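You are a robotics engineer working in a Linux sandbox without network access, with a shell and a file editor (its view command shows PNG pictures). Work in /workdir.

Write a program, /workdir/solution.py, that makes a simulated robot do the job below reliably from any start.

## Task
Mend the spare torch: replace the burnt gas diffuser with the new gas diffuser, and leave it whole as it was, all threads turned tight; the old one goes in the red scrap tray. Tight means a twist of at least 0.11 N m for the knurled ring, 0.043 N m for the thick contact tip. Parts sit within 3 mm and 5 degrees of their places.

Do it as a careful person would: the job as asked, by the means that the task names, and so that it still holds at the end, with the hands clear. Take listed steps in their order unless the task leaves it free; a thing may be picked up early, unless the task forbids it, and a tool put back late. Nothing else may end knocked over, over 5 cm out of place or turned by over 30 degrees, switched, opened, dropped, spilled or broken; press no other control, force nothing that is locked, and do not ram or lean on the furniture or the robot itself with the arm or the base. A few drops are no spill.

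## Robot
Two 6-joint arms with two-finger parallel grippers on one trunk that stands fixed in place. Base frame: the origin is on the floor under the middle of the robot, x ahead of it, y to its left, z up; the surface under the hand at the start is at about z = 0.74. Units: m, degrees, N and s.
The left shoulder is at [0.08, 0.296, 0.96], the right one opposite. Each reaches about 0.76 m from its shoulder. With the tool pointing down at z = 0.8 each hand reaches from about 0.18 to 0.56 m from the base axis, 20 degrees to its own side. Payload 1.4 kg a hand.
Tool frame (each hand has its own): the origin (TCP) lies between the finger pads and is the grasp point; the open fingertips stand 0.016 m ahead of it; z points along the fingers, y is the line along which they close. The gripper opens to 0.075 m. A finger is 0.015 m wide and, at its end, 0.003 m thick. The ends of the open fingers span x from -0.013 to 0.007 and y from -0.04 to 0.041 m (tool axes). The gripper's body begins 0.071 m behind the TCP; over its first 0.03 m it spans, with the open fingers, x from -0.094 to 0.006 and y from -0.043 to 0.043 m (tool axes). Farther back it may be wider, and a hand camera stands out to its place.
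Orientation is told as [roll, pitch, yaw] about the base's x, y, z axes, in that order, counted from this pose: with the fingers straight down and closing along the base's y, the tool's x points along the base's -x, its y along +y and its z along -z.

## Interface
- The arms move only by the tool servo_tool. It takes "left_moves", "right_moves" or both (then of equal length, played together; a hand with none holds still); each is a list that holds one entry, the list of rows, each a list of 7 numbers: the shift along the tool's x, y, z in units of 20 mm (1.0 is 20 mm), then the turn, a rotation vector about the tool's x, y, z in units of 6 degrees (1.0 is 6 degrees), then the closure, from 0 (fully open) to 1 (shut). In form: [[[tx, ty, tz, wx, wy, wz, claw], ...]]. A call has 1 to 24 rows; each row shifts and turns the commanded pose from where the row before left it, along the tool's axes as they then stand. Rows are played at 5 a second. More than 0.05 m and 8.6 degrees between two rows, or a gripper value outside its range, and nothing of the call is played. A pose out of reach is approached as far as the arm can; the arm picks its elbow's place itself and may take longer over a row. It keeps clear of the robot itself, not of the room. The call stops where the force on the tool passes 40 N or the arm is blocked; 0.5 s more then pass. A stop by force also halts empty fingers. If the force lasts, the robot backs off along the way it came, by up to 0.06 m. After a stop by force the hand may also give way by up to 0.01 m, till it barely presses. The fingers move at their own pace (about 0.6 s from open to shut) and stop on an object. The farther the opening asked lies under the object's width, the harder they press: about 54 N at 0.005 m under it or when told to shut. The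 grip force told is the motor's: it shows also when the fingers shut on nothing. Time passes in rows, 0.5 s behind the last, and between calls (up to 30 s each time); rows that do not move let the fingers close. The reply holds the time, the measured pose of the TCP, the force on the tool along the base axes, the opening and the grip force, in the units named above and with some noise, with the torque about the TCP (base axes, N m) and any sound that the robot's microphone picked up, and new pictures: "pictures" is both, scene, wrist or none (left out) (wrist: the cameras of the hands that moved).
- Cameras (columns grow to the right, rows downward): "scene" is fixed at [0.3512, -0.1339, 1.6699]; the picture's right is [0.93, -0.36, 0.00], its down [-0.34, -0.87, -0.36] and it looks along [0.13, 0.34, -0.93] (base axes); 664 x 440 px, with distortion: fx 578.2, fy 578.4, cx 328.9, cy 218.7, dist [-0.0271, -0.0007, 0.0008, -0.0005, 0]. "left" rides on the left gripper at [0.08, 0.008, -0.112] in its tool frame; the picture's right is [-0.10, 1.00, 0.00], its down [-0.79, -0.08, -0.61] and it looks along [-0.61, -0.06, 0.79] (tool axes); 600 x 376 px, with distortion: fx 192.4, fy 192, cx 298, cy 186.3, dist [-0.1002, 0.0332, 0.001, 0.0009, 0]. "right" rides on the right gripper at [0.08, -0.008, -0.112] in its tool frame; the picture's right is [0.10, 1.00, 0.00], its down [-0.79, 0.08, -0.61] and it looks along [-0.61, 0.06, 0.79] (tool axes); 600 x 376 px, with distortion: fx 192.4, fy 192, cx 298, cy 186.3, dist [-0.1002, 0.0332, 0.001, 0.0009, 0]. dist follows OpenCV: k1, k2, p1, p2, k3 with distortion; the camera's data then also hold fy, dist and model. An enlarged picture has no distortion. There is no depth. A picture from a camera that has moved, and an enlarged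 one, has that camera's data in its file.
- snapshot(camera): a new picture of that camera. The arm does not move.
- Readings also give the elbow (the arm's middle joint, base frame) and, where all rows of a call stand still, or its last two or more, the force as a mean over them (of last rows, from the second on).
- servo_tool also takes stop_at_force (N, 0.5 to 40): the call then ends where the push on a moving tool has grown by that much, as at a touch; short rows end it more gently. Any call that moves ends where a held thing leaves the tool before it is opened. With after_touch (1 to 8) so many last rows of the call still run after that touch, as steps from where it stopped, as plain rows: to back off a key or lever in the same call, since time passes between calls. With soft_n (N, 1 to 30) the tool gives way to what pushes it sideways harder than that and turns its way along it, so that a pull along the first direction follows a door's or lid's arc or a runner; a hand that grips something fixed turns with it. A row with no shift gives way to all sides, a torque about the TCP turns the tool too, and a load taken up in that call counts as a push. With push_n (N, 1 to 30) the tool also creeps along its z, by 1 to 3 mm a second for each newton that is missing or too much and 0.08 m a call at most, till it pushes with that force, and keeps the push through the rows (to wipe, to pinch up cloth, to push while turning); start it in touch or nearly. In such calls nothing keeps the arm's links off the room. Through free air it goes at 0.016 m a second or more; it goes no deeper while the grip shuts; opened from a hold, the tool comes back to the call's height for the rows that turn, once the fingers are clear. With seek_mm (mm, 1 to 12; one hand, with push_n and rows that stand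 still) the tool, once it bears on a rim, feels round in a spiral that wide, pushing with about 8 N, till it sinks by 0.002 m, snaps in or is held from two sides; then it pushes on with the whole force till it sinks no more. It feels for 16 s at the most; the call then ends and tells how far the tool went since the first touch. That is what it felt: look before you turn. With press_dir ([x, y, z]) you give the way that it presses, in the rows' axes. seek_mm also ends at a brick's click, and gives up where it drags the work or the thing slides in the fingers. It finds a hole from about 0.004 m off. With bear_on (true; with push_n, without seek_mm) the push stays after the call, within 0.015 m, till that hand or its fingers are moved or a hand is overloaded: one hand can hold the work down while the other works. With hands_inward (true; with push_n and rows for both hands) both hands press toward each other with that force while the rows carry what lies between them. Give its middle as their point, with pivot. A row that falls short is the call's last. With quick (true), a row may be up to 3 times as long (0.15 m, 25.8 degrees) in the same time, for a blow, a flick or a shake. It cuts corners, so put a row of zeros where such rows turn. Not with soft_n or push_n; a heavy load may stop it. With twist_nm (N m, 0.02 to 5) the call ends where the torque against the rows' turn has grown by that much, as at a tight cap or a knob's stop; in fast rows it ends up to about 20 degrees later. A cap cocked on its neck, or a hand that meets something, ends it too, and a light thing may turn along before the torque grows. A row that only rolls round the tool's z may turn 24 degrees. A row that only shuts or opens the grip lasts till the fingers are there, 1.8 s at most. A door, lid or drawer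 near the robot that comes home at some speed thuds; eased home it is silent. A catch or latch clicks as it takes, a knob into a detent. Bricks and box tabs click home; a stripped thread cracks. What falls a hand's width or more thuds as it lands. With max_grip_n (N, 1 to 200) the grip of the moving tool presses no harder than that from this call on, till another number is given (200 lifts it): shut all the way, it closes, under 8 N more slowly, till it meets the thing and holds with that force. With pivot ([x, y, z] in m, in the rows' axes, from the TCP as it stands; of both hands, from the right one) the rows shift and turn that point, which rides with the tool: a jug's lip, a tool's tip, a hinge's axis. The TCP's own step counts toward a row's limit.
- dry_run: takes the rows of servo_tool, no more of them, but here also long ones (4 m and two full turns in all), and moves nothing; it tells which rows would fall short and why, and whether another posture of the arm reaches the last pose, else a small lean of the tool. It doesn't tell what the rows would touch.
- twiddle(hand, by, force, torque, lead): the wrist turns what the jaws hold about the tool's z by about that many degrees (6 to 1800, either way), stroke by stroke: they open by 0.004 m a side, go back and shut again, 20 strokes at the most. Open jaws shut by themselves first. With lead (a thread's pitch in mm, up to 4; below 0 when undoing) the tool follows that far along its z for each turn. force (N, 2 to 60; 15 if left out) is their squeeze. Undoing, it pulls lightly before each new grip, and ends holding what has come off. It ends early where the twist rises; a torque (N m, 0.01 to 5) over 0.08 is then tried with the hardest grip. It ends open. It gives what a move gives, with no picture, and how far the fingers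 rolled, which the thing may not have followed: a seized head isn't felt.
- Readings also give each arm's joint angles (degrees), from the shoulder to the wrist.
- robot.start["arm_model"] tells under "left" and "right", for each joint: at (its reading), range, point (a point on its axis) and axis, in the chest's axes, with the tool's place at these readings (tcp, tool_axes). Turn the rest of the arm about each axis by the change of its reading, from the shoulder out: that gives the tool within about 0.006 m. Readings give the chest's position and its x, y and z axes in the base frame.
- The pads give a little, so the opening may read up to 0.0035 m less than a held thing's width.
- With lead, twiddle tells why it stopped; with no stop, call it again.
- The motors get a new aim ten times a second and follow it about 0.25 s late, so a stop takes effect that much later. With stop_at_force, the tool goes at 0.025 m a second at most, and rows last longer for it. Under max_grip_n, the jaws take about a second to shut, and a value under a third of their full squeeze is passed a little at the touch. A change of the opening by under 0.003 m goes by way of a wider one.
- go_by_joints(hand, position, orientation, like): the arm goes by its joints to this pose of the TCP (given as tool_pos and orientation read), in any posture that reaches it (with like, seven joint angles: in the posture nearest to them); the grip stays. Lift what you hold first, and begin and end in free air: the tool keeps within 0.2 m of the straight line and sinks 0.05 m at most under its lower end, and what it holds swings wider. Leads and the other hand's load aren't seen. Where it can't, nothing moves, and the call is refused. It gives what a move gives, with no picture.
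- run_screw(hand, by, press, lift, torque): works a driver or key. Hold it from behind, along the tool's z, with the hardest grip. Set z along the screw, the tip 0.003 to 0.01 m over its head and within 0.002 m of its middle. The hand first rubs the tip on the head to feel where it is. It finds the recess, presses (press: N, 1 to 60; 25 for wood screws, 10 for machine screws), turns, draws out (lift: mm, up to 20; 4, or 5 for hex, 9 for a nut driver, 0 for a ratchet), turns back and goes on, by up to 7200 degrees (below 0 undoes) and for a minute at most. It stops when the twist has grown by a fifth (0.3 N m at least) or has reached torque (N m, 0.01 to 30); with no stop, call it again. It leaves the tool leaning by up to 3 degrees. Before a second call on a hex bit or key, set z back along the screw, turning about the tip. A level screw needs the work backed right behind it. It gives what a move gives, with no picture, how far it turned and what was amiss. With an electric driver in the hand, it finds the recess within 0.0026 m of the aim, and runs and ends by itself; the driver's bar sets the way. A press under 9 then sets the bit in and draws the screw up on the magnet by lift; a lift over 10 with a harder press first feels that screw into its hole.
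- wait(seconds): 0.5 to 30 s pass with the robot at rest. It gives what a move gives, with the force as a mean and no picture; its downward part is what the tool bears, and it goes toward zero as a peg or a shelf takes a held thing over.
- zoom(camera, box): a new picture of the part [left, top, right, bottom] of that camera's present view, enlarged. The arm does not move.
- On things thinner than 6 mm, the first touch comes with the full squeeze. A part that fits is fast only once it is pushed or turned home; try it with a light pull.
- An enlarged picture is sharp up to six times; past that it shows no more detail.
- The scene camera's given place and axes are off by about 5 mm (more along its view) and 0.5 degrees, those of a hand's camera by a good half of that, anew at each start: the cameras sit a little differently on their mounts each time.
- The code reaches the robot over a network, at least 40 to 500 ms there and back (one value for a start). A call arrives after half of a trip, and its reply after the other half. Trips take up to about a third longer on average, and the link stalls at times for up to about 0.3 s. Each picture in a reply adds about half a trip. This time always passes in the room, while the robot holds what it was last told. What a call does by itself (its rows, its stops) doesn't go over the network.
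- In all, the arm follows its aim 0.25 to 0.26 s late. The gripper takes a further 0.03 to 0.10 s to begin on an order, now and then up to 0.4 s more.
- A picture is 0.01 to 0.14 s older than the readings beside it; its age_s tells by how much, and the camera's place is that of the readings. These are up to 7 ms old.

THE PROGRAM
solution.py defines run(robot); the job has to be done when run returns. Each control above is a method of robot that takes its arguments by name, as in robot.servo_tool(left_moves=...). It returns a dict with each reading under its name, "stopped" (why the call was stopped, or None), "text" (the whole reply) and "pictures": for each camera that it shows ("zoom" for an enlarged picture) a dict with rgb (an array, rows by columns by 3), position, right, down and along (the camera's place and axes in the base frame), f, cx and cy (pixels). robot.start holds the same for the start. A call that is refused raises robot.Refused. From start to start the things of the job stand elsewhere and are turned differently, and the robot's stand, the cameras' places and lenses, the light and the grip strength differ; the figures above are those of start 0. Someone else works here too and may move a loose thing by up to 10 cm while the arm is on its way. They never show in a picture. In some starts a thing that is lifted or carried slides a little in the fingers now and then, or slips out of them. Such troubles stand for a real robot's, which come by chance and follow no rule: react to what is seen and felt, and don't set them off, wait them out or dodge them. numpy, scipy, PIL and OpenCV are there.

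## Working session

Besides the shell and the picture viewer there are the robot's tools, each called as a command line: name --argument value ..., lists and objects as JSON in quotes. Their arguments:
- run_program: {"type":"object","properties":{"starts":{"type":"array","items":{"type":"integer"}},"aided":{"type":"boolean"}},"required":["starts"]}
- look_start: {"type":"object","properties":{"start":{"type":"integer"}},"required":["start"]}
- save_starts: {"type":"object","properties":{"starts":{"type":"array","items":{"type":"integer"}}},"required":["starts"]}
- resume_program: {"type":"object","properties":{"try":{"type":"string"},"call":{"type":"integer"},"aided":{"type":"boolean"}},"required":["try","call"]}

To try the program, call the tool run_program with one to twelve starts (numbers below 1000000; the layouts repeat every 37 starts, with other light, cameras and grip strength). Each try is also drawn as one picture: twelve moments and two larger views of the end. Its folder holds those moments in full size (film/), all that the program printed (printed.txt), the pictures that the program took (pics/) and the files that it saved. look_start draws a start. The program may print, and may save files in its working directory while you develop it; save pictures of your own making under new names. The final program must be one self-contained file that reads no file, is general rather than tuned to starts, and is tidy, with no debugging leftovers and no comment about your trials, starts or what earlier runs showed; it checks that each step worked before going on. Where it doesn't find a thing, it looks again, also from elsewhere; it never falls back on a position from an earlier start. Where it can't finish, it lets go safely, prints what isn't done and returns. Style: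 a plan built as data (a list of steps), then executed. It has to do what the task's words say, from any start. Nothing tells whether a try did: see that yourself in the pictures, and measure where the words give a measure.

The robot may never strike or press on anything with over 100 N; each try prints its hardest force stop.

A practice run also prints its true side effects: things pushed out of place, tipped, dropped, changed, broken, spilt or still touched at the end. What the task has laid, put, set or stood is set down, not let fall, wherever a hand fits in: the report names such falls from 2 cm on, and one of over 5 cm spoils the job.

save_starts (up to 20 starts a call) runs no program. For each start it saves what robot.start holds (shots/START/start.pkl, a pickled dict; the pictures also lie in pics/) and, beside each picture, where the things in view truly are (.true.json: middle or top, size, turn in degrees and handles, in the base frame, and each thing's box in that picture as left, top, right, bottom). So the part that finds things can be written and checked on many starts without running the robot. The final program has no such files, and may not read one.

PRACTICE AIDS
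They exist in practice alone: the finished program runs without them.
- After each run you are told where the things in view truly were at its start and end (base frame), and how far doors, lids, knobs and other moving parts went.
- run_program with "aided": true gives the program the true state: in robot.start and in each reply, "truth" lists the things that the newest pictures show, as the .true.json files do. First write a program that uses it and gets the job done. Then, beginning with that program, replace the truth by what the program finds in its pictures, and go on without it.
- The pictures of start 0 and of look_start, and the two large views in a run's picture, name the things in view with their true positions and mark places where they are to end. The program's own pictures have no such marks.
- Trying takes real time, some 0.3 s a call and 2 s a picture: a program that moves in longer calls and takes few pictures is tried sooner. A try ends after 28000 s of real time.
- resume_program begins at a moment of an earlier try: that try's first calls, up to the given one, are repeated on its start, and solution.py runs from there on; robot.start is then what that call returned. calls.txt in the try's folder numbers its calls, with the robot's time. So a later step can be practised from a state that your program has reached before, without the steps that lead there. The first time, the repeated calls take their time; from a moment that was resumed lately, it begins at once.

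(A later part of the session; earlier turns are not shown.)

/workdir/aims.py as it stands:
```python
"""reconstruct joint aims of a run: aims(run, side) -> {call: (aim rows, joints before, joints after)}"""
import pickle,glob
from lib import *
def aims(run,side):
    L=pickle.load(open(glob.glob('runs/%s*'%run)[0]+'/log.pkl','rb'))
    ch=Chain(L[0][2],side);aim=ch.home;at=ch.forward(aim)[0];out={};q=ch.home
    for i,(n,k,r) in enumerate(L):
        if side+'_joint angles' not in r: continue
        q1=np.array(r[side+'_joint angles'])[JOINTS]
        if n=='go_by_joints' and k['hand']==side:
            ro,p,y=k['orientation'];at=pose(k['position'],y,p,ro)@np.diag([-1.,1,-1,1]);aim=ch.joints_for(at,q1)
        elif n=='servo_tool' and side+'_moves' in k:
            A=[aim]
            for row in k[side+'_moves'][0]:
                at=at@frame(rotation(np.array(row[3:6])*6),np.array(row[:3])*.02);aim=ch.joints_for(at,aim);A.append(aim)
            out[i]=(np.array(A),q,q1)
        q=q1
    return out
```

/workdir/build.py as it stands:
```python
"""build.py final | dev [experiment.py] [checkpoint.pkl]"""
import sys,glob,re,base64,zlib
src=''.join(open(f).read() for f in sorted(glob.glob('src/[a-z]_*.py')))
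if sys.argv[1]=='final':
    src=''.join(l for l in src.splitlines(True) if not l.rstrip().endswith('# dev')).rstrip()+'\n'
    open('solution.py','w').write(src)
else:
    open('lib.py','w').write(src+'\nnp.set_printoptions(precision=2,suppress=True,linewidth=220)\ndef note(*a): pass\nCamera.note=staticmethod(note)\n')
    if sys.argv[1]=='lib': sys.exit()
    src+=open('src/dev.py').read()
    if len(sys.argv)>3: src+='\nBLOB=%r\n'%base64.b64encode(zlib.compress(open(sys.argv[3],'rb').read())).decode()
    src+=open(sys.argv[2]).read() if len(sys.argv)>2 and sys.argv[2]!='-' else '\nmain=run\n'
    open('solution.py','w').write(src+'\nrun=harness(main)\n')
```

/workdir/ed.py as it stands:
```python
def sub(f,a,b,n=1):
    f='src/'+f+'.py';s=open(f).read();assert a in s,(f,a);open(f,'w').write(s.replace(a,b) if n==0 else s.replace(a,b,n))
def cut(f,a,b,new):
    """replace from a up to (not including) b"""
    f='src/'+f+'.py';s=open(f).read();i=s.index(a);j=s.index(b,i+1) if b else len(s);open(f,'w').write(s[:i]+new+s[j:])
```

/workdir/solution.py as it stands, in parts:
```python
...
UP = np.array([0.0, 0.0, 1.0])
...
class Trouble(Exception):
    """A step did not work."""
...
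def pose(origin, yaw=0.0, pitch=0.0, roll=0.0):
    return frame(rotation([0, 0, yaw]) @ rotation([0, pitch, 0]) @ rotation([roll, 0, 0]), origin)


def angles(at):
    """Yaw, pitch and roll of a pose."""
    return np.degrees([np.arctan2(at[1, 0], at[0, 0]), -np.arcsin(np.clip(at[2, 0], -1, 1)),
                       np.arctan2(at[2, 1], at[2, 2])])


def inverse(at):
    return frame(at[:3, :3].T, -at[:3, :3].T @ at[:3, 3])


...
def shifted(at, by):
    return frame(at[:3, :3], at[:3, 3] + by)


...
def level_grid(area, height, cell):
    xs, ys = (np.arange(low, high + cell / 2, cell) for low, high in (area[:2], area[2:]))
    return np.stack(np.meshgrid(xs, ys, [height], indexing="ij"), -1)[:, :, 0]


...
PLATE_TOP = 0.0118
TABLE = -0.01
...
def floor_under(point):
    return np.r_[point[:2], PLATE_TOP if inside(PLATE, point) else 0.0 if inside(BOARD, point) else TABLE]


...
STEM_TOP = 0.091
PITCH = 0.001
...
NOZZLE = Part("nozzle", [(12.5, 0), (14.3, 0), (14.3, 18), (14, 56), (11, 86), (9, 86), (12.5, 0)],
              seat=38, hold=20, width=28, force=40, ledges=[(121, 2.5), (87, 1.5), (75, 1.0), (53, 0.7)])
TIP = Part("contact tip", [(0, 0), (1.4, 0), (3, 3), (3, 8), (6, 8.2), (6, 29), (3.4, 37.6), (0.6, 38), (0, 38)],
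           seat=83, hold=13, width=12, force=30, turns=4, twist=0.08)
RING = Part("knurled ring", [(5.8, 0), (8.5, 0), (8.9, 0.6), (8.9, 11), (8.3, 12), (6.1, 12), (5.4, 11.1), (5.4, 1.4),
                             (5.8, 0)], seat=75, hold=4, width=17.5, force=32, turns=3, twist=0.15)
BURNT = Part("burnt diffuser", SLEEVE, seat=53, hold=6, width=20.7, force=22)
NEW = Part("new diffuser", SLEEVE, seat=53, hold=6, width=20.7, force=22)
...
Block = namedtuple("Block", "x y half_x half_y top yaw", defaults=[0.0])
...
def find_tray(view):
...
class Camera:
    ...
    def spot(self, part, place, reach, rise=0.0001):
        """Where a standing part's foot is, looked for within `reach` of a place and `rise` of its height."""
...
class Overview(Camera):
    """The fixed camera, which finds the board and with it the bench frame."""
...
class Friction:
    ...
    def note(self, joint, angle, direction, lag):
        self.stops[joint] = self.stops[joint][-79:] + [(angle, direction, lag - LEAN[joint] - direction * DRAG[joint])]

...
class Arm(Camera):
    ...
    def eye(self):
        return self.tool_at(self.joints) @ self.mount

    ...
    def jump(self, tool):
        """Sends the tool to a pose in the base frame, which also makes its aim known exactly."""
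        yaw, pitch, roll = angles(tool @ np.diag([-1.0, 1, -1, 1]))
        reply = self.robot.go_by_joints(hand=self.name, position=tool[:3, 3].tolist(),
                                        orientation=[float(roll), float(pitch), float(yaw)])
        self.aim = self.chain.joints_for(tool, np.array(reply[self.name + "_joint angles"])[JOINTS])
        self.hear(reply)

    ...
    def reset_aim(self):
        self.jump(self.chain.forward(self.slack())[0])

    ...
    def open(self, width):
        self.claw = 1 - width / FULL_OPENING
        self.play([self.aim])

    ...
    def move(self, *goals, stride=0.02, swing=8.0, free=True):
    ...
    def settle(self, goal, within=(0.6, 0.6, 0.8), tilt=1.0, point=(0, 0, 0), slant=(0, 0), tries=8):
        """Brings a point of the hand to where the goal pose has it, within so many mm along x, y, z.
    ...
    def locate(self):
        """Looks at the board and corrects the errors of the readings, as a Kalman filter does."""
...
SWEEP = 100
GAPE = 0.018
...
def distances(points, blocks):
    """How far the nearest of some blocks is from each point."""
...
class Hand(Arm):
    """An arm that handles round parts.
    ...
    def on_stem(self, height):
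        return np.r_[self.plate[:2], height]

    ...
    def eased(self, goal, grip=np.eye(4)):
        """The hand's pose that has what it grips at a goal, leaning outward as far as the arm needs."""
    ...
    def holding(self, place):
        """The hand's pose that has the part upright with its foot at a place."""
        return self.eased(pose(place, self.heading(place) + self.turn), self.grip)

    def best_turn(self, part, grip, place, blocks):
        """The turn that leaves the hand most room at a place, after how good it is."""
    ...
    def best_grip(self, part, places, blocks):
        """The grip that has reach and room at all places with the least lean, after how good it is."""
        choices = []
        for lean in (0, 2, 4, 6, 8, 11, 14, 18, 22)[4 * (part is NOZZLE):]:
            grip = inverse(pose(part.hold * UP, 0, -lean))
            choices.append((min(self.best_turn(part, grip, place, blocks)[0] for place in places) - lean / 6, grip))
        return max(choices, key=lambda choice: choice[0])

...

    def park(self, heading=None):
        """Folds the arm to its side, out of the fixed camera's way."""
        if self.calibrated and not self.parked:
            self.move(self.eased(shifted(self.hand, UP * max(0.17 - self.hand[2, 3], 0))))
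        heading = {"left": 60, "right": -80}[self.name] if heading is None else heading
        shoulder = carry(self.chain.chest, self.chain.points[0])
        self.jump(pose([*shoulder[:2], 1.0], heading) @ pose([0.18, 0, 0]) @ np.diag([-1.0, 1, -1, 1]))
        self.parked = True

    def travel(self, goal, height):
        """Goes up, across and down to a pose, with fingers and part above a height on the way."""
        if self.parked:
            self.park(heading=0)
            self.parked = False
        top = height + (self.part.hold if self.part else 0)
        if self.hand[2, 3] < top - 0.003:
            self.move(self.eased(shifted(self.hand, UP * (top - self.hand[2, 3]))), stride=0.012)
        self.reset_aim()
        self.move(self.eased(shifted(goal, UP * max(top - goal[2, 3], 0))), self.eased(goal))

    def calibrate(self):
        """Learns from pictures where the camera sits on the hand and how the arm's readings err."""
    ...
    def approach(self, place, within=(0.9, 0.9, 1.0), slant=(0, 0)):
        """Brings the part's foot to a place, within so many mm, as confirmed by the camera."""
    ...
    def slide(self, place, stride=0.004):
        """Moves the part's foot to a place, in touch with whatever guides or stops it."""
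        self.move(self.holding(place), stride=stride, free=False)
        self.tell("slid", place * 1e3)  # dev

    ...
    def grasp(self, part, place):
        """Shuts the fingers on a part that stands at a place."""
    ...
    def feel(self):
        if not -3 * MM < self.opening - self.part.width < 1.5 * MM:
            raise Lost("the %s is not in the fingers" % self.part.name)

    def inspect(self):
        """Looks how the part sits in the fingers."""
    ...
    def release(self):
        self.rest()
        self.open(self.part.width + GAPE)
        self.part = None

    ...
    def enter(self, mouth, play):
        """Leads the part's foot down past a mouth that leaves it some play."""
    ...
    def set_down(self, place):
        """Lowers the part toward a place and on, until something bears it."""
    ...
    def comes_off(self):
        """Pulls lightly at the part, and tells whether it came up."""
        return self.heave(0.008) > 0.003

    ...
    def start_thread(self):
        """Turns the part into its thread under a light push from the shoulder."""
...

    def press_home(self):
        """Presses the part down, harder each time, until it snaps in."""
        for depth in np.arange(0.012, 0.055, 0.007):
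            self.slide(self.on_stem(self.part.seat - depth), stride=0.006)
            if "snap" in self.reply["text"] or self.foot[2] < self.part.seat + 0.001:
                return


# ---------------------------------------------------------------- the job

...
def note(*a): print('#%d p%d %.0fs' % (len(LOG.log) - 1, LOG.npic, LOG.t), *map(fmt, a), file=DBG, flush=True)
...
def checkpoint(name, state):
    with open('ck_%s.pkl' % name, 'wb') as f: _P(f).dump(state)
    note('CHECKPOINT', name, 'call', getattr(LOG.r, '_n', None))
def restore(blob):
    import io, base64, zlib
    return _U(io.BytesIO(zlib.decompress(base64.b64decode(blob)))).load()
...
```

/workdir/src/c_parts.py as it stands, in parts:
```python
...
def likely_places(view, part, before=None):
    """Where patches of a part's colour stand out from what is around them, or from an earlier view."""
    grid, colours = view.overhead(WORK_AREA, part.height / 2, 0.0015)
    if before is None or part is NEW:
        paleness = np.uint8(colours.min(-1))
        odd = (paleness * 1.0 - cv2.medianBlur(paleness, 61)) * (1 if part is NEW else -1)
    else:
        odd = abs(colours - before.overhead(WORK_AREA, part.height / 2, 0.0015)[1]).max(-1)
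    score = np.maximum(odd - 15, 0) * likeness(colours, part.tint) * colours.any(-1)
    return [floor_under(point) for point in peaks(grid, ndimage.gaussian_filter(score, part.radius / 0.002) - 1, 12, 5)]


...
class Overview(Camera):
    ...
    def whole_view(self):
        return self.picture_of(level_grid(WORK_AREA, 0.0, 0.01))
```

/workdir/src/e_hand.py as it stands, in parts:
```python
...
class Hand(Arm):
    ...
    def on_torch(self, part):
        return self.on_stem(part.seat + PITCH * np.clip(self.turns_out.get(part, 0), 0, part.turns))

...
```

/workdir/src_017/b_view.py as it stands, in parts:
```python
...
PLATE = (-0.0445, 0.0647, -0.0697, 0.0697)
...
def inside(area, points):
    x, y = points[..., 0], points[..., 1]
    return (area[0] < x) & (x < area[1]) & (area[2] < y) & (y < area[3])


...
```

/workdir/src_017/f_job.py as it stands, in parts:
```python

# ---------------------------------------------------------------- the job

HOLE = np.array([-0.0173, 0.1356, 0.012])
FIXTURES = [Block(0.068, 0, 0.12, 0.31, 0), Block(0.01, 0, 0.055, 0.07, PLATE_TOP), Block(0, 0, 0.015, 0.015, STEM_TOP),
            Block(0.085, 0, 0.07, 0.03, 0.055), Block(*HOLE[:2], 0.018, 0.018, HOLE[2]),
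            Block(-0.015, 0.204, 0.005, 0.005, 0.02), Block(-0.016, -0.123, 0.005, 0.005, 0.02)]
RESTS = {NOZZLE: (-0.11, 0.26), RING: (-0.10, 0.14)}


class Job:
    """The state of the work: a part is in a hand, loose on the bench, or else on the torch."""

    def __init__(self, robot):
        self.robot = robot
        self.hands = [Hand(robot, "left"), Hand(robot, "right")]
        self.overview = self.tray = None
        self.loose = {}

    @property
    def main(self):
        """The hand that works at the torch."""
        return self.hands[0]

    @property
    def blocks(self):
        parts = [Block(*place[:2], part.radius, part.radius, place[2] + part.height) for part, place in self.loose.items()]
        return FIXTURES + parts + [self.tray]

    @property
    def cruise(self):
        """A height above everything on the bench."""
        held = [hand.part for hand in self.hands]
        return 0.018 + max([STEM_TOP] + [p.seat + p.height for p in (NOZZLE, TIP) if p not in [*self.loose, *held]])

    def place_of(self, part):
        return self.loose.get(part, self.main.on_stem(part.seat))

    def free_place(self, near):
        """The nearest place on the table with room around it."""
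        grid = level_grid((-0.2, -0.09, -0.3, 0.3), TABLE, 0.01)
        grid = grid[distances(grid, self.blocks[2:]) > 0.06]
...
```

```bash
cd /workdir && python3 - <<'E'
from ed import *
cut('e_hand','    def press_home',None,'''    def press_home(self):
        """Presses the part down, harder each time, until it snaps in."""
        for depth in np.arange(0.004, 0.06, 0.007):
            self.slide(self.on_stem(self.part.seat - depth), stride=0.006)
            if "snap" in self.reply["text"]:
                return
        if self.comes_off():
            raise Trouble("the %s does not snap in" % self.part.name)
''')
open('src/f_job.py','w').write('''

# ---------------------------------------------------------------- the job

HOLE = np.array([-0.0173, 0.1356, 0.012])
FIXTURES = [Block(0.068, 0, 0.12, 0.31, 0), Block(0.01, 0, 0.055, 0.07, PLATE_TOP), Block(0, 0, 0.015, 0.015, STEM_TOP),
            Block(0.085, 0, 0.07, 0.03, 0.055), Block(*HOLE[:2], 0.018, 0.018, HOLE[2]),
            Block(-0.015, 0.204, 0.005, 0.005, 0.02), Block(-0.016, -0.123, 0.005, 0.005, 0.02)]
RESTS = {NOZZLE: (-0.11, 0.26), RING: (-0.10, 0.14)}
LOOKOUTS = [(0.02, 0.12), (0.02, 0.28), (-0.14, 0.28), (-0.14, 0.08)]
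ATTEMPTS = 6


class Job:
    """The state of the work: each part is on the torch, loose on the bench or in a hand."""

    def __init__(self, robot):
        self.robot = robot
        self.hands = [Hand(robot, "left"), Hand(robot, "right")]
        self.overview = self.tray = None
        self.mounted, self.loose = {NOZZLE, TIP, RING, BURNT}, {}

    @property
    def main(self):
        """The hand that works at the torch."""
        return self.hands[0]

    @property
    def blocks(self):
        parts = [Block(*place[:2], part.radius, part.radius, place[2] + part.height) for part, place in self.loose.items()]
        return FIXTURES + parts + [self.tray]

    @property
    def cruise(self):
        """A height above everything on the bench."""
        return 0.018 + max([STEM_TOP] + [part.seat + part.height for part in self.mounted])

    def place_of(self, part):
        return self.main.on_torch(part) if part in self.mounted else self.loose[part]

    def free_place(self, part):
        """A place on the table with room around it: near the part's own, or else where both hands reach."""
        near = np.mean([hand.shoulder[:2] for hand in self.hands], 0) + [0.3, 0]
        if part in RESTS:
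            near = np.multiply(RESTS[part], [1, np.sign(self.main.shoulder[1])])
        grid = level_grid((-0.2, -0.09, -0.3, 0.3), TABLE, 0.01)
        grid = grid[distances(grid, self.blocks[2:]) > 0.06]
        return grid[np.linalg.norm(grid[:, :2] - near, axis=1).argmin()]

    # -- looking

    def views(self):
        """Pictures of the bench: by the fixed camera, then by the hands' cameras from several places."""
        self.stand_clear()
        if self.overview is None:
            self.overview = Overview(self.robot)
            for hand in self.hands:
                hand.base = inverse(self.overview.bench)
            self.hands.sort(key=lambda hand: np.linalg.norm(hand.shoulder))
        yield self.overview, self.overview.whole_view()
        for hand, (x, y) in itertools.product(self.hands, LOOKOUTS):
            hand.grip, hand.turn = np.eye(4), 0.0
            yield hand, self.go(hand, np.array([x, y * np.sign(hand.shoulder[1]), 0.17]))

    def finds(self, part, camera, view):
        """Looks closely wherever a view suggests a part, and notes its place."""
        places = likely_places(view, part, self.overview.first_view if camera is self.overview else None)
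        for place in [self.loose[part]] + places if part in self.loose else places:
            seen = camera.spot(part, place, part.radius, least=0.5)
            if seen is not None:
                self.loose[part] = seen
                return True
        if part in self.loose and camera.spot(part, self.main.on_torch(part), 0.002, 0.002, least=0.5) is not None:
            del self.loose[part]
            self.mounted.add(part)
        return part in self.mounted

    # -- taking and putting

    def go(self, hand, place):
        """Takes the foot of what a hand holds or aims at to a place, with the other hand out of the way."""
        for other in self.hands:
            if other is not hand:
                other.park()
        if not hand.calibrated:
            hand.calibrate()
        hand.travel(hand.holding(place), self.cruise)
        return hand.locate()

    def take(self, hand, part, grip, turn):
        """Grips a part where it stands."""
        hand.grip, hand.turn = grip, turn
        place = self.place_of(part)
        clear = UP * (max(place[2] + part.height, STEM_TOP * (part in self.mounted)) + 0.012 - part.hold)
        self.go(hand, place * [1, 1, 0] + clear)
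        hand.open(part.width + GAPE)
        seen = hand.spot(part, self.place_of(part), 0.003 if part in self.mounted else 0.008)
        if seen is None:
            raise Trouble("the %s is not where it was" % part.name)
        place = self.place_of(part) if part in self.mounted else seen
        hand.settle(hand.holding(place * [1, 1, 0] + clear), (2.5, 2.5, 4), 2)
        hand.move(hand.holding(place + 0.002 * UP), stride=0.008)
        hand.approach(place)
        hand.grasp(part, place)

    def lift(self, hand):
        """Draws what the hand grips straight up, until it is free."""
        part = hand.part
        self.mounted.discard(part)
        place = self.loose.pop(part, None)
        hand.slide(hand.on_stem(self.cruise) if place is None else place + 0.018 * UP)
        hand.locate()
        hand.inspect()

    def fetch(self, part, goal, hands):
        """Has one of some hands hold a part free, with a grip that will serve at a goal."""
        for hand in hands:
            if hand.part is part:
                return hand
        for hand in [self.main] if part in self.mounted else hands:
            places = [self.place_of(part), goal] + [hand.on_stem(STEM_TOP)] * (part in self.mounted)
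            merit, grip = hand.best_grip(part, places, self.blocks)
            hand.note("fetch", hand.name, part.name, merit, angles(grip))  # dev
            if merit > -2:
                self.take(hand, part, grip, hand.best_turn(part, grip, places[0], self.blocks)[1])
                self.lift(hand)
                return hand
        between = self.free_place(None)
        if np.linalg.norm(goal - between) < 0.05 or np.linalg.norm(self.place_of(part) - between) < 0.05:
            raise Trouble("no hand can get at the %s" % part.name)
        self.put(part, between)
        return self.fetch(part, goal, hands)

    def carry(self, part, goal, hands):
        """Brings a part over a goal. Returns the hand, and what it sees from there."""
        hand = self.fetch(part, goal, hands)
        hand.turn = hand.best_turn(part, hand.grip, goal, self.blocks)[1]
        view = self.go(hand, goal + 0.016 * UP)
        hand.inspect()
        return hand, view

    def leave(self, hand):
        """Lets the part go and lifts the hand off it. Returns what the hand sees from there."""
        hand.feel()
        part, place = hand.part, hand.foot
        hand.release()
        if part not in self.mounted:
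            self.loose[part] = place
        hand.move(hand.holding(place + UP * (part.height - part.hold + 0.008)), stride=0.008)
        return hand.locate()

    def put(self, part, place):
        hand, _ = self.carry(part, place, self.hands)
        if place is HOLE:
            hand.enter(HOLE, 0.001)
            place = HOLE - 0.008 * UP
        hand.set_down(place)
        self.leave(hand)
        seen = hand.spot(part, np.r_[self.loose[part][:2], place[2]], 0.008)
        if seen is None:
            raise Trouble("the %s does not stand where it was put" % part.name)
        self.loose[part] = seen

    def let_go(self):
        """Empties the hands after some trouble: what they carry is set down."""
        for hand in self.hands:
            part = hand.part
            if part is None:
                continue
            hand.reset_aim()
            if hand.holds and part not in self.mounted:
                try:
                    self.set_aside(part)
                except Trouble:
                    if hand.holds:
                        hand.set_down(floor_under(hand.foot))
            if hand.part:
                if part not in self.mounted:
                    self.loose[part] = floor_under(hand.foot)
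                hand.release()

    # -- the steps

    def survey(self, part):
        tray, found = None, part in self.mounted
        for camera, view in self.views():
            tray = tray or find_tray(view)
            found = found or self.finds(part, camera, view)
            if tray and found:
                self.main.note("tray", np.array(tray) * [1e3, 1e3, 1e3, 1e3, 1e3, 1])  # dev
                self.tray = tray
                return
        raise Trouble("the %s is nowhere to be seen" % ("red tray" if found else part.name))

    def set_aside(self, part):
        if part not in self.loose:
            self.put(part, HOLE if part is TIP else self.free_place(part))

    def unscrew(self, part):
        if part in self.mounted:
            if self.main.part is not part:
                self.take(self.main, part, pose(-part.hold * UP), -SWEEP)
            self.main.unscrew()
            self.lift(self.main)

    def scrap(self, part):
        for _ in range(3):
            aimed = np.array([self.tray.x, self.tray.y, self.tray.top])
            hand, view = self.carry(part, aimed, self.hands)
            tray = find_tray(view)
            hand.note("tray", tray and np.array(tray) * [1e3, 1e3, 1e3, 1e3, 1e3, 1])  # dev
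            if tray is None:
                break
            self.tray = tray
            if np.hypot(*(aimed[:2] - tray[:2])) < 0.018:
                hand.set_down(np.r_[aimed[:2], 0.006])
                self.leave(hand)
                tray = find_tray(self.go(hand, aimed + 0.016 * UP))
                if tray and np.hypot(*(self.loose[part][:2] - tray[:2])) < 0.03:
                    return
                break
        raise Trouble("the tray is not where it was")

    def fit(self, part):
        hand = self.fetch(part, self.main.on_stem(STEM_TOP), [self.main])
        hand.turn = 0
        self.go(hand, hand.on_stem(self.cruise))
        hand.inspect()
        for height, play in part.ledges:
            hand.enter(hand.on_stem(height), play)
        if part is NOZZLE:
            hand.press_home()
        else:
            hand.set_down(hand.on_stem(part.seat + PITCH * part.turns))
        if part.turns:
            hand.start_thread()
        hand.feel()
        self.mounted.add(part)
        if not part.turns:
            self.leave(hand)
            seen = hand.spot(part, self.place_of(part), 0.0008, 0.004)
            if seen is None or abs(seen[2] - part.seat) > 0.0028:
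                raise Trouble("the %s does not sit on its seat" % part.name)

    def tighten(self, part):
        if part not in self.mounted:
            self.fit(part)
        if self.main.part is not part:
            self.take(self.main, part, pose(-part.hold * UP), SWEEP)
        if not self.main.tighten():
            self.unscrew(part)
            raise Trouble("the %s does not run true on its thread" % part.name)
        self.leave(self.main)

    def stand_clear(self, _=None):
        for hand in self.hands:
            hand.park()

    def does(self, step):
        """Does a step; after any trouble it empties the hands, looks around and begins the step anew."""
        for attempt in range(ATTEMPTS + 1):
            try:
                if attempt:
                    self.let_go()
                    self.stand_clear()
                    if attempt == ATTEMPTS:
                        break
                    self.survey(step.part)
                step.action(self, step.part)
                return True
            except (Trouble, self.robot.Refused, ValueError, cv2.error) as trouble:
                note("TROUBLE", traceback.format_exc()[-400:])  # dev
                print("Could not %s yet: %s." % (step.words, trouble))
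        return False


Step = namedtuple("Step", "words action part")

PLAN = [
    Step("find the torch, the tray and the new diffuser", Job.survey, NEW),
    Step("pull the nozzle off", Job.set_aside, NOZZLE),
    Step("unscrew the contact tip", Job.unscrew, TIP),
    Step("stand the contact tip in its holder", Job.set_aside, TIP),
    Step("unscrew the knurled ring", Job.unscrew, RING),
    Step("set the knurled ring aside", Job.set_aside, RING),
    Step("put the burnt diffuser in the scrap tray", Job.scrap, BURNT),
    Step("slide the new diffuser on", Job.fit, NEW),
    Step("start the knurled ring on its thread", Job.fit, RING),
    Step("tighten the knurled ring", Job.tighten, RING),
    Step("start the contact tip in its thread", Job.fit, TIP),
    Step("tighten the contact tip", Job.tighten, TIP),
    Step("press the nozzle on", Job.fit, NOZZLE),
    Step("take the hands clear", Job.stand_clear, NOZZLE),
]


def run(robot):
    job = Job(robot)
    job, first = restore(BLOB) if "BLOB" in globals() else (job, 0)  # dev
    for number, step in enumerate(PLAN):
        if number < first: continue  # dev
        checkpoint("s%d" % number, (job, number))  # dev
        note("STEP", number, step.words)  # dev
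        if "HOOK" in globals(): HOOK(job, number)  # dev
        if not job.does(step):
            print("Not done: %s." % "; ".join(step.words for step in PLAN[number:]))
            return
    print("The torch is mended.")
''')
cut('e_hand','    def park(','    def travel','''    def fold(self, heading):
        shoulder = carry(self.chain.chest, self.chain.points[0])
        self.jump(pose([*shoulder[:2], 1.0], heading) @ pose([0.18, 0, 0]) @ np.diag([-1.0, 1, -1, 1]))

    def park(self):
        """Folds the arm to its side, out of the fixed camera's way."""
        if not self.parked:
            if self.hand[2, 3] < 0.17:
                self.move(self.eased(shifted(self.hand, UP * (0.17 - self.hand[2, 3]))), stride=0.012)
            self.fold({"left": 60, "right": -80}[self.name])
            self.parked = True

''')
sub('e_hand','            self.park(heading=0)\n','            self.fold(0)\n')
E
cat > e14.py <<'E'

def HOOK(job, number):
    if number == 6:
        camera, view = next(job.views())
        for part in (NOZZLE, TIP, RING, NEW):
            note('DATA', part.name, job.loose[part] * 1e3, np.array(likely_places(view, part, job.overview.first_view)) * 1e3)
            camera.spot(part, job.loose[part], part.radius)
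        for part in (BURNT, RING, TIP):
            camera.spot(part, job.main.on_torch(part), .002, .002)
main = run
E
python3 build.py dev e14.py && python3 -m pyflakes solution.py 2>/dev/null | head; grep -n "Lost" solution.py; cat tmp/a6.py
```

```text
import sys,time;sys.path.insert(0,'.')
from rv import *
Camera.note=staticmethod(print)
class R:
    def __init__(s,d): s.d=d;s.start=dict(pictures=dict(scene=load(d+'/pics/003_scene.png')));s.k=0
    def zoom(s,**k):
        s.k+=1;return dict(pictures=dict(zoom=load(s.d+'/pics/'+['003_scene','004_zoom','005_zoom'][min(s.k,3)-1]+'.png')))
for d in sorted(glob.glob('runs/015*')):
    log=pickle.load(open(d+'/log.pkl','rb'));T={t['name']:t for l in log for t in l[2].get('truth') or []};o=np.array(T['copper nozzle']['centre'])*[1,1,0]+[0,0,.75]
    t=time.time();print(d,o)
    try: ov=Overview(R(d))
    except Trouble as e: print(e);continue
    v=ov.picture((0,0,1,1));tr=find_tray(v);W=white_spots(v)
    print('  tray err',(np.array(tr[:2])-(T['red scrap tray']['centre']-o)[:2])*1e3,(tr.yaw+90*(tr.half_y>tr.half_x)-T['red scrap tray']['yaw'])%180,'true new',(T['new gas diffuser']['centre']-o)*1e3)
    try: ov.spot(NEW,W[0],.007)
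    except Trouble as e: print(e)
```

```bash
cd /workdir && sed -i 's/v=ov.picture((0,0,1,1));tr=find_tray(v);W=white_spots(v)/v=ov.first_view;tr=find_tray(v);W=likely_places(v,NEW)/; s/ov.spot(NEW,W\[0\],.007)/print(len(W),ov.spot(NEW,W[0],.01) is not None)/' tmp/a6.py && python3 tmp/a6.py | grep -v overview | cut -c1-170
```

```text
runs/015_start38 [0.45 0.1  0.75]
  tray err [-0. -1.] 0.0 true new [-73. -48.   1.]
spot scene new diffuser [-73.5 -47.5 -10. ] [-73.97 -47.64 -10.  ] 0.8907103825136612 [111.7  114.7  111.46]
5 True
runs/015_start39 [0.5  0.05 0.75]
  tray err [-1.  1.] 0.0 true new [  64. -121.   11.]
spot scene new diffuser [-33.  -22.   11.8] [-33.  -22.   11.8] 0.0 [98.62 92.   89.25]
5 False
runs/015_start40 [0.45 0.1  0.75]
the board is not to be seen
runs/015_start42 [0.45 0.1  0.75]
  tray err [-0. -1.] 0.0 true new [  22. -104.   11.]
spot scene new diffuser [  24.  -104.5    0. ] [  21.46 -104.72   -0.  ] 0.8342541436464088 [197.32 203.14 200.63]
5 True
runs/015_start43 [0.45 0.1  0.75]
  tray err [-0.61 -1.38] 0.6075057983398438 true new [ -87. -146.    1.]
spot scene new diffuser [ -88.5 -146.5  -10. ] [ -87.97 -147.25  -10.  ] 0.8469945355191257 [140.11 140.94 136.89]
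5 True
runs/015_start44 [0.5  0.05 0.75]
  tray err [-1.91 -1.8 ] 1.619654655456543 true new [-105. -127.    1.]
spot scene new diffuser [-31.5  21.5  11.8] [-31.5  21.5  11.8] 0.0 [ 96.03 111.   129.47]
5 False
runs/015_start45 [0.45 0.1  0.75]
  tray err [-3.83 -1.21] 1.3639276027679443 true new [-112. -140.    1.]
spot scene new diffuser [-31.5  21.5  11.8] [-31.5  21.5  11.8] 0.0 [102.81 114.91 130.91]
5 False
runs/015_start46 [0.45 0.15 0.75]
  tray err [-0.2 -1.6] 179.56505012512207 true new [  -9. -100.   11.]
spot scene new diffuser [  -9.  -101.5    0. ] [  -9.84 -101.61   -0.  ] 0.8415300546448088 [187.98 178.16 168.11]
5 True
runs/015_start48 [0.45 0.1  0.75]
  tray err [-1.93 -1.31] 1.9065074920654297 true new [  4. -95.  11.]
spot scene new diffuser [-33.   21.5  11.8] [-40.13  16.28  11.8 ] 0.3442622950819672 [87.45 85.4  88.95]
5 True
runs/015_start50 [0.45 0.1  0.75]
  tray err [-1.08 -3.35] 0.7842979431152344 true new [  45. -200.   11.]
spot scene new diffuser [-31.5  21.5  11.8] [-31.5  21.5  11.8] 0.0 [101. 103. 107.]
5 False
runs/015_start52 [0.5  0.2  0.75]
  tray err [-3.  0.] 0.0 true new [-84.  26.   1.]
spot scene new diffuser [-84.  26. -10.] [-83.98  24.94 -10.  ] 0.8397790055248618 [195.67 187.54 179.75]
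5 True
runs/015_start54 [0.5  0.2  0.75]
  tray err [-2.72 -1.1 ] 179.775146484375 true new [-82. -27.   1.]
spot scene new diffuser [-84. -28. -10.] [-82.87 -28.87 -10.  ] 0.8688524590163934 [176.31 179.48 177.76]
5 True
```

```bash
cd /workdir && python3 - <<'E'
from ed import *
sub('c_parts','''    if before is None or part is NEW:
        paleness = np.uint8(colours.min(-1))
        odd = (paleness * 1.0 - cv2.medianBlur(paleness, 61)) * (1 if part is NEW else -1)
''','''    if before is None:
        paleness = np.uint8(colours.min(-1))
        odd = (paleness * 1.0 - cv2.medianBlur(paleness, 61)) * (1 - 0.5 * inside(PLATE, grid) if part is NEW else -1)
''')
sub('f_job','''        places = likely_places(view, part, self.overview.first_view if camera is self.overview else None)
        for place in [self.loose[part]] + places if part in self.loose else places:
''','''        last = [self.loose[part]] if part in self.loose else []
        before = self.overview.first_view if last and camera is self.overview else None
        for place in last + likely_places(view, part, before):
''')
sub('f_job','if part in self.loose and camera.spot(part, self.main.on_torch','if last and camera.spot(part, self.main.on_torch')
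E
python3 build.py dev e14.py && python3 tmp/a6.py | grep -c True
```

```text
10
```

run_program --starts '[1,2,3,4,5,7,8,9,10,11,12,40]' --aided true

```text
start 1: the program ran to its end; ended at 338 s after 199 calls; force stops 0; side effects: none; picture: runs/018_start1/film.png
truly, at the start (base frame, m): new gas diffuser middle [0.379, 0.052, 0.751], turned 153.0 degrees; thick contact tip middle [0.452, 0.1, 0.852], turned -90.0 degrees; copper nozzle middle [0.452, 0.1, 0.831], turned -90.0 degrees; scrap top [0.46, -0.135, 0.754], turned -90.0 degrees; spare torch neck middle [0.505, 0.1, 0.795], turned -90.0 degrees; red scrap tray middle [0.46, -0.135, 0.762], turned -90.0 degrees; torch parts board middle [0.52, 0.1, 0.751], turned -90.0 degrees
truly, at the end (base frame, m): new gas diffuser middle [0.379, 0.052, 0.751], turned 153.0 degrees; knurled ring middle [0.352, 0.239, 0.746], turned -59.0 degrees; thick contact tip middle [0.436, 0.236, 0.773], turned -14.0 degrees; copper nozzle middle [0.341, 0.359, 0.783], turned -82.0 degrees; burnt gas diffuser middle [0.452, 0.1, 0.814], turned -90.0 degrees; scrap top [0.46, -0.135, 0.754], turned -90.0 degrees
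EXC error("OpenCV(4.12.0) /io/opencv/modules/imgproc/src/imgwarp.cpp:694: error: (-215:Assertion failed) !ssize.empty() in function 'remapBilinear'\n")

start 2: the program ran to its end; ended at 491 s after 246 calls; force stops 0; side effects: none; picture: runs/018_start2/film.png
truly, at the start (base frame, m): new gas diffuser middle [0.566, -0.071, 0.761], turned -139.0 degrees; thick contact tip middle [0.502, 0.05, 0.852], turned -90.0 degrees; copper nozzle middle [0.502, 0.05, 0.831], turned -90.0 degrees; scrap top [0.51, -0.185, 0.754], turned -90.0 degrees; spare torch neck middle [0.555, 0.05, 0.795], turned -90.0 degrees; red scrap tray middle [0.51, -0.185, 0.762], turned -90.0 degrees; torch parts board middle [0.57, 0.05, 0.751], turned -90.0 degrees
truly, at the end (base frame, m): new gas diffuser middle [0.566, -0.071, 0.761], turned -139.0 degrees; knurled ring middle [0.401, 0.189, 0.746], turned -53.0 degrees; thick contact tip middle [0.484, 0.185, 0.773], turned -3.0 degrees; copper nozzle middle [0.389, 0.308, 0.783], turned -90.0 degrees; burnt gas diffuser middle [0.501, 0.05, 0.814], turned -90.0 degrees; scrap top [0.51, -0.185, 0.754], turned -90.0 degrees
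EXC error("OpenCV(4.12.0) /io/opencv/modules/imgproc/src/imgwarp.cpp:694: error: (-215:Assertion failed) !ssize.empty() in function 'remapBilinear'\n")

start 3: the program ran to its end; ended at 431 s after 267 calls; force stops 0; side effects: none; picture: runs/018_start3/film.png
truly, at the start (base frame, m): new gas diffuser middle [0.497, -0.098, 0.761], turned 84.0 degrees; thick contact tip middle [0.452, 0.1, 0.852], turned -90.0 degrees; copper nozzle middle [0.452, 0.1, 0.831], turned -90.0 degrees; scrap top [0.412, -0.122, 0.754], turned -5.0 degrees; red scrap tray middle [0.412, -0.122, 0.762], turned -5.0 degrees; spare torch neck middle [0.504, 0.1, 0.795], turned -90.0 degrees; torch parts board middle [0.52, 0.1, 0.751], turned -90.0 degrees
truly, at the end (base frame, m): new gas diffuser middle [0.497, -0.098, 0.761], turned 84.0 degrees; knurled ring middle [0.353, 0.24, 0.746], turned -58.0 degrees; thick contact tip middle [0.434, 0.236, 0.773], turned -12.0 degrees; copper nozzle middle [0.341, 0.359, 0.783], turned -82.0 degrees; burnt gas diffuser middle [0.452, 0.1, 0.814], turned -90.0 degrees; scrap top [0.412, -0.122, 0.754], turned -5.0 degrees
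EXC error("OpenCV(4.12.0) /io/opencv/modules/imgproc/src/imgwarp.cpp:694: error: (-215:Assertion failed) !ssize.empty() in function 'remapBilinear'\n")

start 4: the program ran to its end; ended at 340 s after 208 calls; force stops 0; side effects: none; picture: runs/018_start4/film.png
truly, at the start (base frame, m): new gas diffuser middle [0.49, -0.057, 0.761], turned -125.0 degrees; thick contact tip middle [0.502, 0.15, 0.852], turned -90.0 degrees; copper nozzle middle [0.502, 0.15, 0.831], turned -90.0 degrees; scrap top [0.391, 0.004, 0.749], turned 23.0 degrees; red scrap tray middle [0.39, 0.004, 0.758], turned 23.0 degrees; spare torch neck middle [0.555, 0.15, 0.795], turned -90.0 degrees; torch parts board middle [0.57, 0.15, 0.751], turned -90.0 degrees
truly, at the end (base frame, m): new gas diffuser middle [0.49, -0.057, 0.761], turned -125.0 degrees; knurled ring middle [0.405, 0.289, 0.746], turned -49.0 degrees; thick contact tip middle [0.486, 0.285, 0.773], turned -15.0 degrees; copper nozzle middle [0.393, 0.409, 0.783], turned -74.0 degrees; burnt gas diffuser middle [0.502, 0.15, 0.814], turned -90.0 degrees; scrap top [0.39, 0.004, 0.749], turned 23.0 degrees
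EXC error("OpenCV(4.12.0) /io/opencv/modules/imgproc/src/imgwarp.cpp:694: error: (-215:Assertion failed) !ssize.empty() in function 'remapBilinear'\n")

start 5: the program ran to its end; ended at 314 s after 193 calls; force stops 0; side effects: none; picture: runs/018_start5/film.png
truly, at the start (base frame, m): new gas diffuser middle [0.474, -0.004, 0.761], turned -132.0 degrees; thick contact tip middle [0.452, 0.1, 0.852], turned -90.0 degrees; copper nozzle middle [0.452, 0.1, 0.831], turned -90.0 degrees; scrap top [0.46, -0.135, 0.754], turned -90.0 degrees; red scrap tray middle [0.46, -0.135, 0.762], turned -90.0 degrees; spare torch neck middle [0.505, 0.1, 0.795], turned -90.0 degrees; torch parts board middle [0.52, 0.1, 0.751], turned -90.0 degrees
truly, at the end (base frame, m): new gas diffuser middle [0.474, -0.004, 0.761], turned -132.0 degrees; knurled ring middle [0.354, 0.238, 0.746], turned -58.0 degrees; thick contact tip middle [0.436, 0.235, 0.773], turned -12.0 degrees; copper nozzle middle [0.342, 0.358, 0.783], turned -82.0 degrees; burnt gas diffuser middle [0.452, 0.1, 0.814], turned -90.0 degrees; scrap top [0.46, -0.135, 0.754], turned -90.0 degrees
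EXC error("OpenCV(4.12.0) /io/opencv/modules/imgproc/src/imgwarp.cpp:694: error: (-215:Assertion failed) !ssize.empty() in function 'remapBilinear'\n")

start 7: the program ran to its end; ended at 448 s after 247 calls; force stops 0; side effects: none; picture: runs/018_start7/film.png
truly, at the start (base frame, m): new gas diffuser middle [0.397, -0.077, 0.751], turned 138.0 degrees; thick contact tip middle [0.502, 0.05, 0.852], turned -90.0 degrees; copper nozzle middle [0.502, 0.05, 0.831], turned -90.0 degrees; scrap top [0.553, -0.138, 0.754], turned 99.0 degrees; spare torch neck middle [0.555, 0.05, 0.795], turned -90.0 degrees; red scrap tray middle [0.553, -0.138, 0.762], turned 99.0 degrees; torch parts board middle [0.57, 0.05, 0.751], turned -90.0 degrees
truly, at the end (base frame, m): new gas diffuser middle [0.397, -0.077, 0.751], turned 138.0 degrees; knurled ring middle [0.404, 0.189, 0.746], turned -62.0 degrees; thick contact tip middle [0.486, 0.185, 0.773], turned -12.0 degrees; copper nozzle middle [0.39, 0.309, 0.783], turned -88.0 degrees; burnt gas diffuser middle [0.501, 0.05, 0.814], turned -90.0 degrees; scrap top [0.553, -0.138, 0.754], turned 99.0 degrees
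EXC error("OpenCV(4.12.0) /io/opencv/modules/imgproc/src/imgwarp.cpp:694: error: (-215:Assertion failed) !ssize.empty() in function 'remapBilinear'\n")

start 8: the program ran to its end; ended at 429 s after 206 calls; force stops 0; side effects: none; picture: runs/018_start8/film.png
truly, at the start (base frame, m): new gas diffuser middle [0.34, -0.04, 0.751], turned -81.0 degrees; thick contact tip middle [0.452, 0.1, 0.852], turned -90.0 degrees; copper nozzle middle [0.452, 0.1, 0.831], turned -90.0 degrees; scrap top [0.46, -0.135, 0.754], turned -90.0 degrees; spare torch neck middle [0.505, 0.1, 0.795], turned -90.0 degrees; red scrap tray middle [0.46, -0.135, 0.762], turned -90.0 degrees; torch parts board middle [0.52, 0.1, 0.751], turned -90.0 degrees
truly, at the end (base frame, m): new gas diffuser middle [0.34, -0.04, 0.751], turned -81.0 degrees; knurled ring middle [0.353, 0.239, 0.746], turned -50.0 degrees; thick contact tip middle [0.436, 0.235, 0.773], turned -10.0 degrees; copper nozzle middle [0.343, 0.359, 0.783], turned -82.0 degrees; burnt gas diffuser middle [0.452, 0.1, 0.814], turned -90.0 degrees; scrap top [0.46, -0.135, 0.754], turned -90.0 degrees
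EXC error("OpenCV(4.12.0) /io/opencv/modules/imgproc/src/imgwarp.cpp:694: error: (-215:Assertion failed) !ssize.empty() in function 'remapBilinear'\n")

start 9: the program ran to its end; ended at 438 s after 254 calls; force stops 0; side effects: none; picture: runs/018_start9/film.png
truly, at the start (base frame, m): new gas diffuser middle [0.443, 0.05, 0.761], turned 141.0 degrees; thick contact tip middle [0.452, 0.15, 0.852], turned -90.0 degrees; copper nozzle middle [0.452, 0.15, 0.831], turned -90.0 degrees; scrap top [0.401, -0.06, 0.754], turned -153.0 degrees; red scrap tray middle [0.401, -0.06, 0.762], turned -153.0 degrees; spare torch neck middle [0.505, 0.15, 0.795], turned -90.0 degrees; torch parts board middle [0.52, 0.15, 0.751], turned -90.0 degrees
truly, at the end (base frame, m): new gas diffuser middle [0.443, 0.05, 0.761], turned 141.0 degrees; knurled ring middle [0.355, 0.29, 0.746], turned -52.0 degrees; thick contact tip middle [0.436, 0.285, 0.773], turned -10.0 degrees; copper nozzle middle [0.34, 0.407, 0.783], turned -68.0 degrees; burnt gas diffuser middle [0.452, 0.15, 0.814], turned -90.0 degrees; scrap top [0.401, -0.06, 0.754], turned -153.0 degrees
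EXC error("OpenCV(4.12.0) /io/opencv/modules/imgproc/src/imgwarp.cpp:694: error: (-215:Assertion failed) !ssize.empty() in function 'remapBilinear'\n")

start 10: the program ran to its end; ended at 381 s after 206 calls; force stops 0; side effects: none; picture: runs/018_start10/film.png
truly, at the start (base frame, m): new gas diffuser middle [0.403, 0.046, 0.751], turned -19.0 degrees; thick contact tip middle [0.502, 0.15, 0.852], turned -90.0 degrees; copper nozzle middle [0.502, 0.15, 0.831], turned -90.0 degrees; scrap top [0.51, -0.085, 0.754], turned -90.0 degrees; spare torch neck middle [0.555, 0.15, 0.795], turned -90.0 degrees; red scrap tray middle [0.51, -0.085, 0.762], turned -90.0 degrees; torch parts board middle [0.57, 0.15, 0.751], turned -90.0 degrees
truly, at the end (base frame, m): new gas diffuser middle [0.403, 0.046, 0.751], turned -19.0 degrees; knurled ring middle [0.406, 0.289, 0.746], turned -56.0 degrees; thick contact tip middle [0.484, 0.286, 0.773], turned -13.0 degrees; copper nozzle middle [0.388, 0.407, 0.783], turned -79.0 degrees; burnt gas diffuser middle [0.502, 0.15, 0.814], turned -90.0 degrees; scrap top [0.51, -0.085, 0.754], turned -90.0 degrees
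EXC error("OpenCV(4.12.0) /io/opencv/modules/imgproc/src/imgwarp.cpp:694: error: (-215:Assertion failed) !ssize.empty() in function 'remapBilinear'\n")

start 11: the program ran to its end; ended at 408 s after 216 calls; force stops 0; side effects: none; picture: runs/018_start11/film.png
truly, at the start (base frame, m): new gas diffuser middle [0.456, 0.005, 0.761], turned -108.0 degrees; thick contact tip middle [0.452, 0.1, 0.852], turned -90.0 degrees; copper nozzle middle [0.452, 0.1, 0.831], turned -90.0 degrees; scrap top [0.427, -0.113, 0.754], turned -156.0 degrees; red scrap tray middle [0.427, -0.113, 0.762], turned -156.0 degrees; spare torch neck middle [0.505, 0.1, 0.795], turned -90.0 degrees; torch parts board middle [0.52, 0.1, 0.751], turned -90.0 degrees
truly, at the end (base frame, m): new gas diffuser middle [0.456, 0.005, 0.761], turned -108.0 degrees; knurled ring middle [0.354, 0.24, 0.746], turned -58.0 degrees; thick contact tip middle [0.435, 0.234, 0.773], turned -14.0 degrees; copper nozzle middle [0.341, 0.359, 0.783], turned -82.0 degrees; burnt gas diffuser middle [0.452, 0.1, 0.814], turned -90.0 degrees; scrap top [0.427, -0.113, 0.754], turned -156.0 degrees
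EXC error("OpenCV(4.12.0) /io/opencv/modules/imgproc/src/imgwarp.cpp:694: error: (-215:Assertion failed) !ssize.empty() in function 'remapBilinear'\n")

start 12: the program ran to its end; ended at 352 s after 203 calls; force stops 0; side effects: none; picture: runs/018_start12/film.png
truly, at the start (base frame, m): new gas diffuser middle [0.493, -0.019, 0.761], turned 60.0 degrees; thick contact tip middle [0.452, 0.1, 0.852], turned -90.0 degrees; copper nozzle middle [0.452, 0.1, 0.831], turned -90.0 degrees; scrap top [0.379, -0.104, 0.752], turned 122.0 degrees; red scrap tray middle [0.378, -0.104, 0.76], turned 122.0 degrees; spare torch neck middle [0.505, 0.1, 0.795], turned -90.0 degrees; torch parts board middle [0.52, 0.1, 0.751], turned -90.0 degrees
truly, at the end (base frame, m): new gas diffuser middle [0.493, -0.019, 0.761], turned 60.0 degrees; knurled ring middle [0.353, 0.239, 0.746], turned -61.0 degrees; thick contact tip middle [0.436, 0.235, 0.773], turned -14.0 degrees; copper nozzle middle [0.343, 0.359, 0.783], turned -82.0 degrees; burnt gas diffuser middle [0.452, 0.1, 0.814], turned -90.0 degrees; scrap top [0.378, -0.104, 0.752], turned 122.0 degrees
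EXC error("OpenCV(4.12.0) /io/opencv/modules/imgproc/src/imgwarp.cpp:694: error: (-215:Assertion failed) !ssize.empty() in function 'remapBilinear'\n")

start 40: the program ran to its end; ended at 79 s after 56 calls; force stops 0; side effects: none; picture: runs/018_start40/film.png
truly, at the start (base frame, m): new gas diffuser middle [0.497, -0.098, 0.761], turned 84.0 degrees; copper nozzle middle [0.452, 0.1, 0.831], turned -90.0 degrees; scrap top [0.412, -0.122, 0.754], turned -5.0 degrees; red scrap tray middle [0.412, -0.122, 0.762], turned -5.0 degrees; spare torch neck middle [0.505, 0.1, 0.795], turned -90.0 degrees; torch parts board middle [0.52, 0.1, 0.751], turned -90.0 degrees
truly, at the end (base frame, m): new gas diffuser middle [0.496, -0.095, 0.761], turned 84.0 degrees; knurled ring middle [0.43, 0.138, 0.831], turned -120.0 degrees; thick contact tip middle [0.43, 0.138, 0.852], turned -120.0 degrees; copper nozzle middle [0.311, 0.351, 0.755], turned -76.0 degrees; burnt gas diffuser middle [0.43, 0.138, 0.814], turned -120.0 degrees; scrap top [0.411, -0.119, 0.754], turned -5.0 degrees
Could not pull the nozzle off yet: the nozzle does not stand where it was put.
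Could not pull the nozzle off yet: OpenCV(4.12.0) /io/opencv/modules/imgproc/src/imgwarp.cpp:694: error: (-215:Assertion failed) !ssize.empty() in function 'remapBilinear'
.
Could not pull the nozzle off yet: OpenCV(4.12.0) /io/opencv/modules/imgproc/src/imgwarp.cpp:694: error: (-215:Assertion failed) !ssize.empty() in function 'remapBilinear'
.
Could not pull the nozzle off yet: OpenCV(4.12.0) /io/opencv/modules/imgproc/src/imgwarp.cpp:694: error: (-215:Assertion failed) !ssize.empty() in function 'remapBilinear'
.
Could not pull the nozzle off yet: OpenCV(4.12.0) /io/opencv/modules/imgproc/src/imgwarp.cpp:694: error: (-215:Assertion failed) !ssize.empty() in function 'remapBilinear'
.
Could not pull the nozzle off yet: OpenCV(4.12.0) /io/opencv/modules/imgproc/src/imgwarp.cpp:694: error: (-215:Assertion failed) !ssize.empty() in function 'remapBilinear'
.
Not done: pull the nozzle off; unscrew the contact tip; stand the contact tip in its holder; unscrew the knurled ring; set the knurled ring aside; put the burnt diffuser in the scrap tray; slide the new diffuser on; start the knurled ring on its thread; tighten the knurled ring; start the contact tip in its thread; tighten the contact tip; press the nozzle on; take the hands clear.
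```

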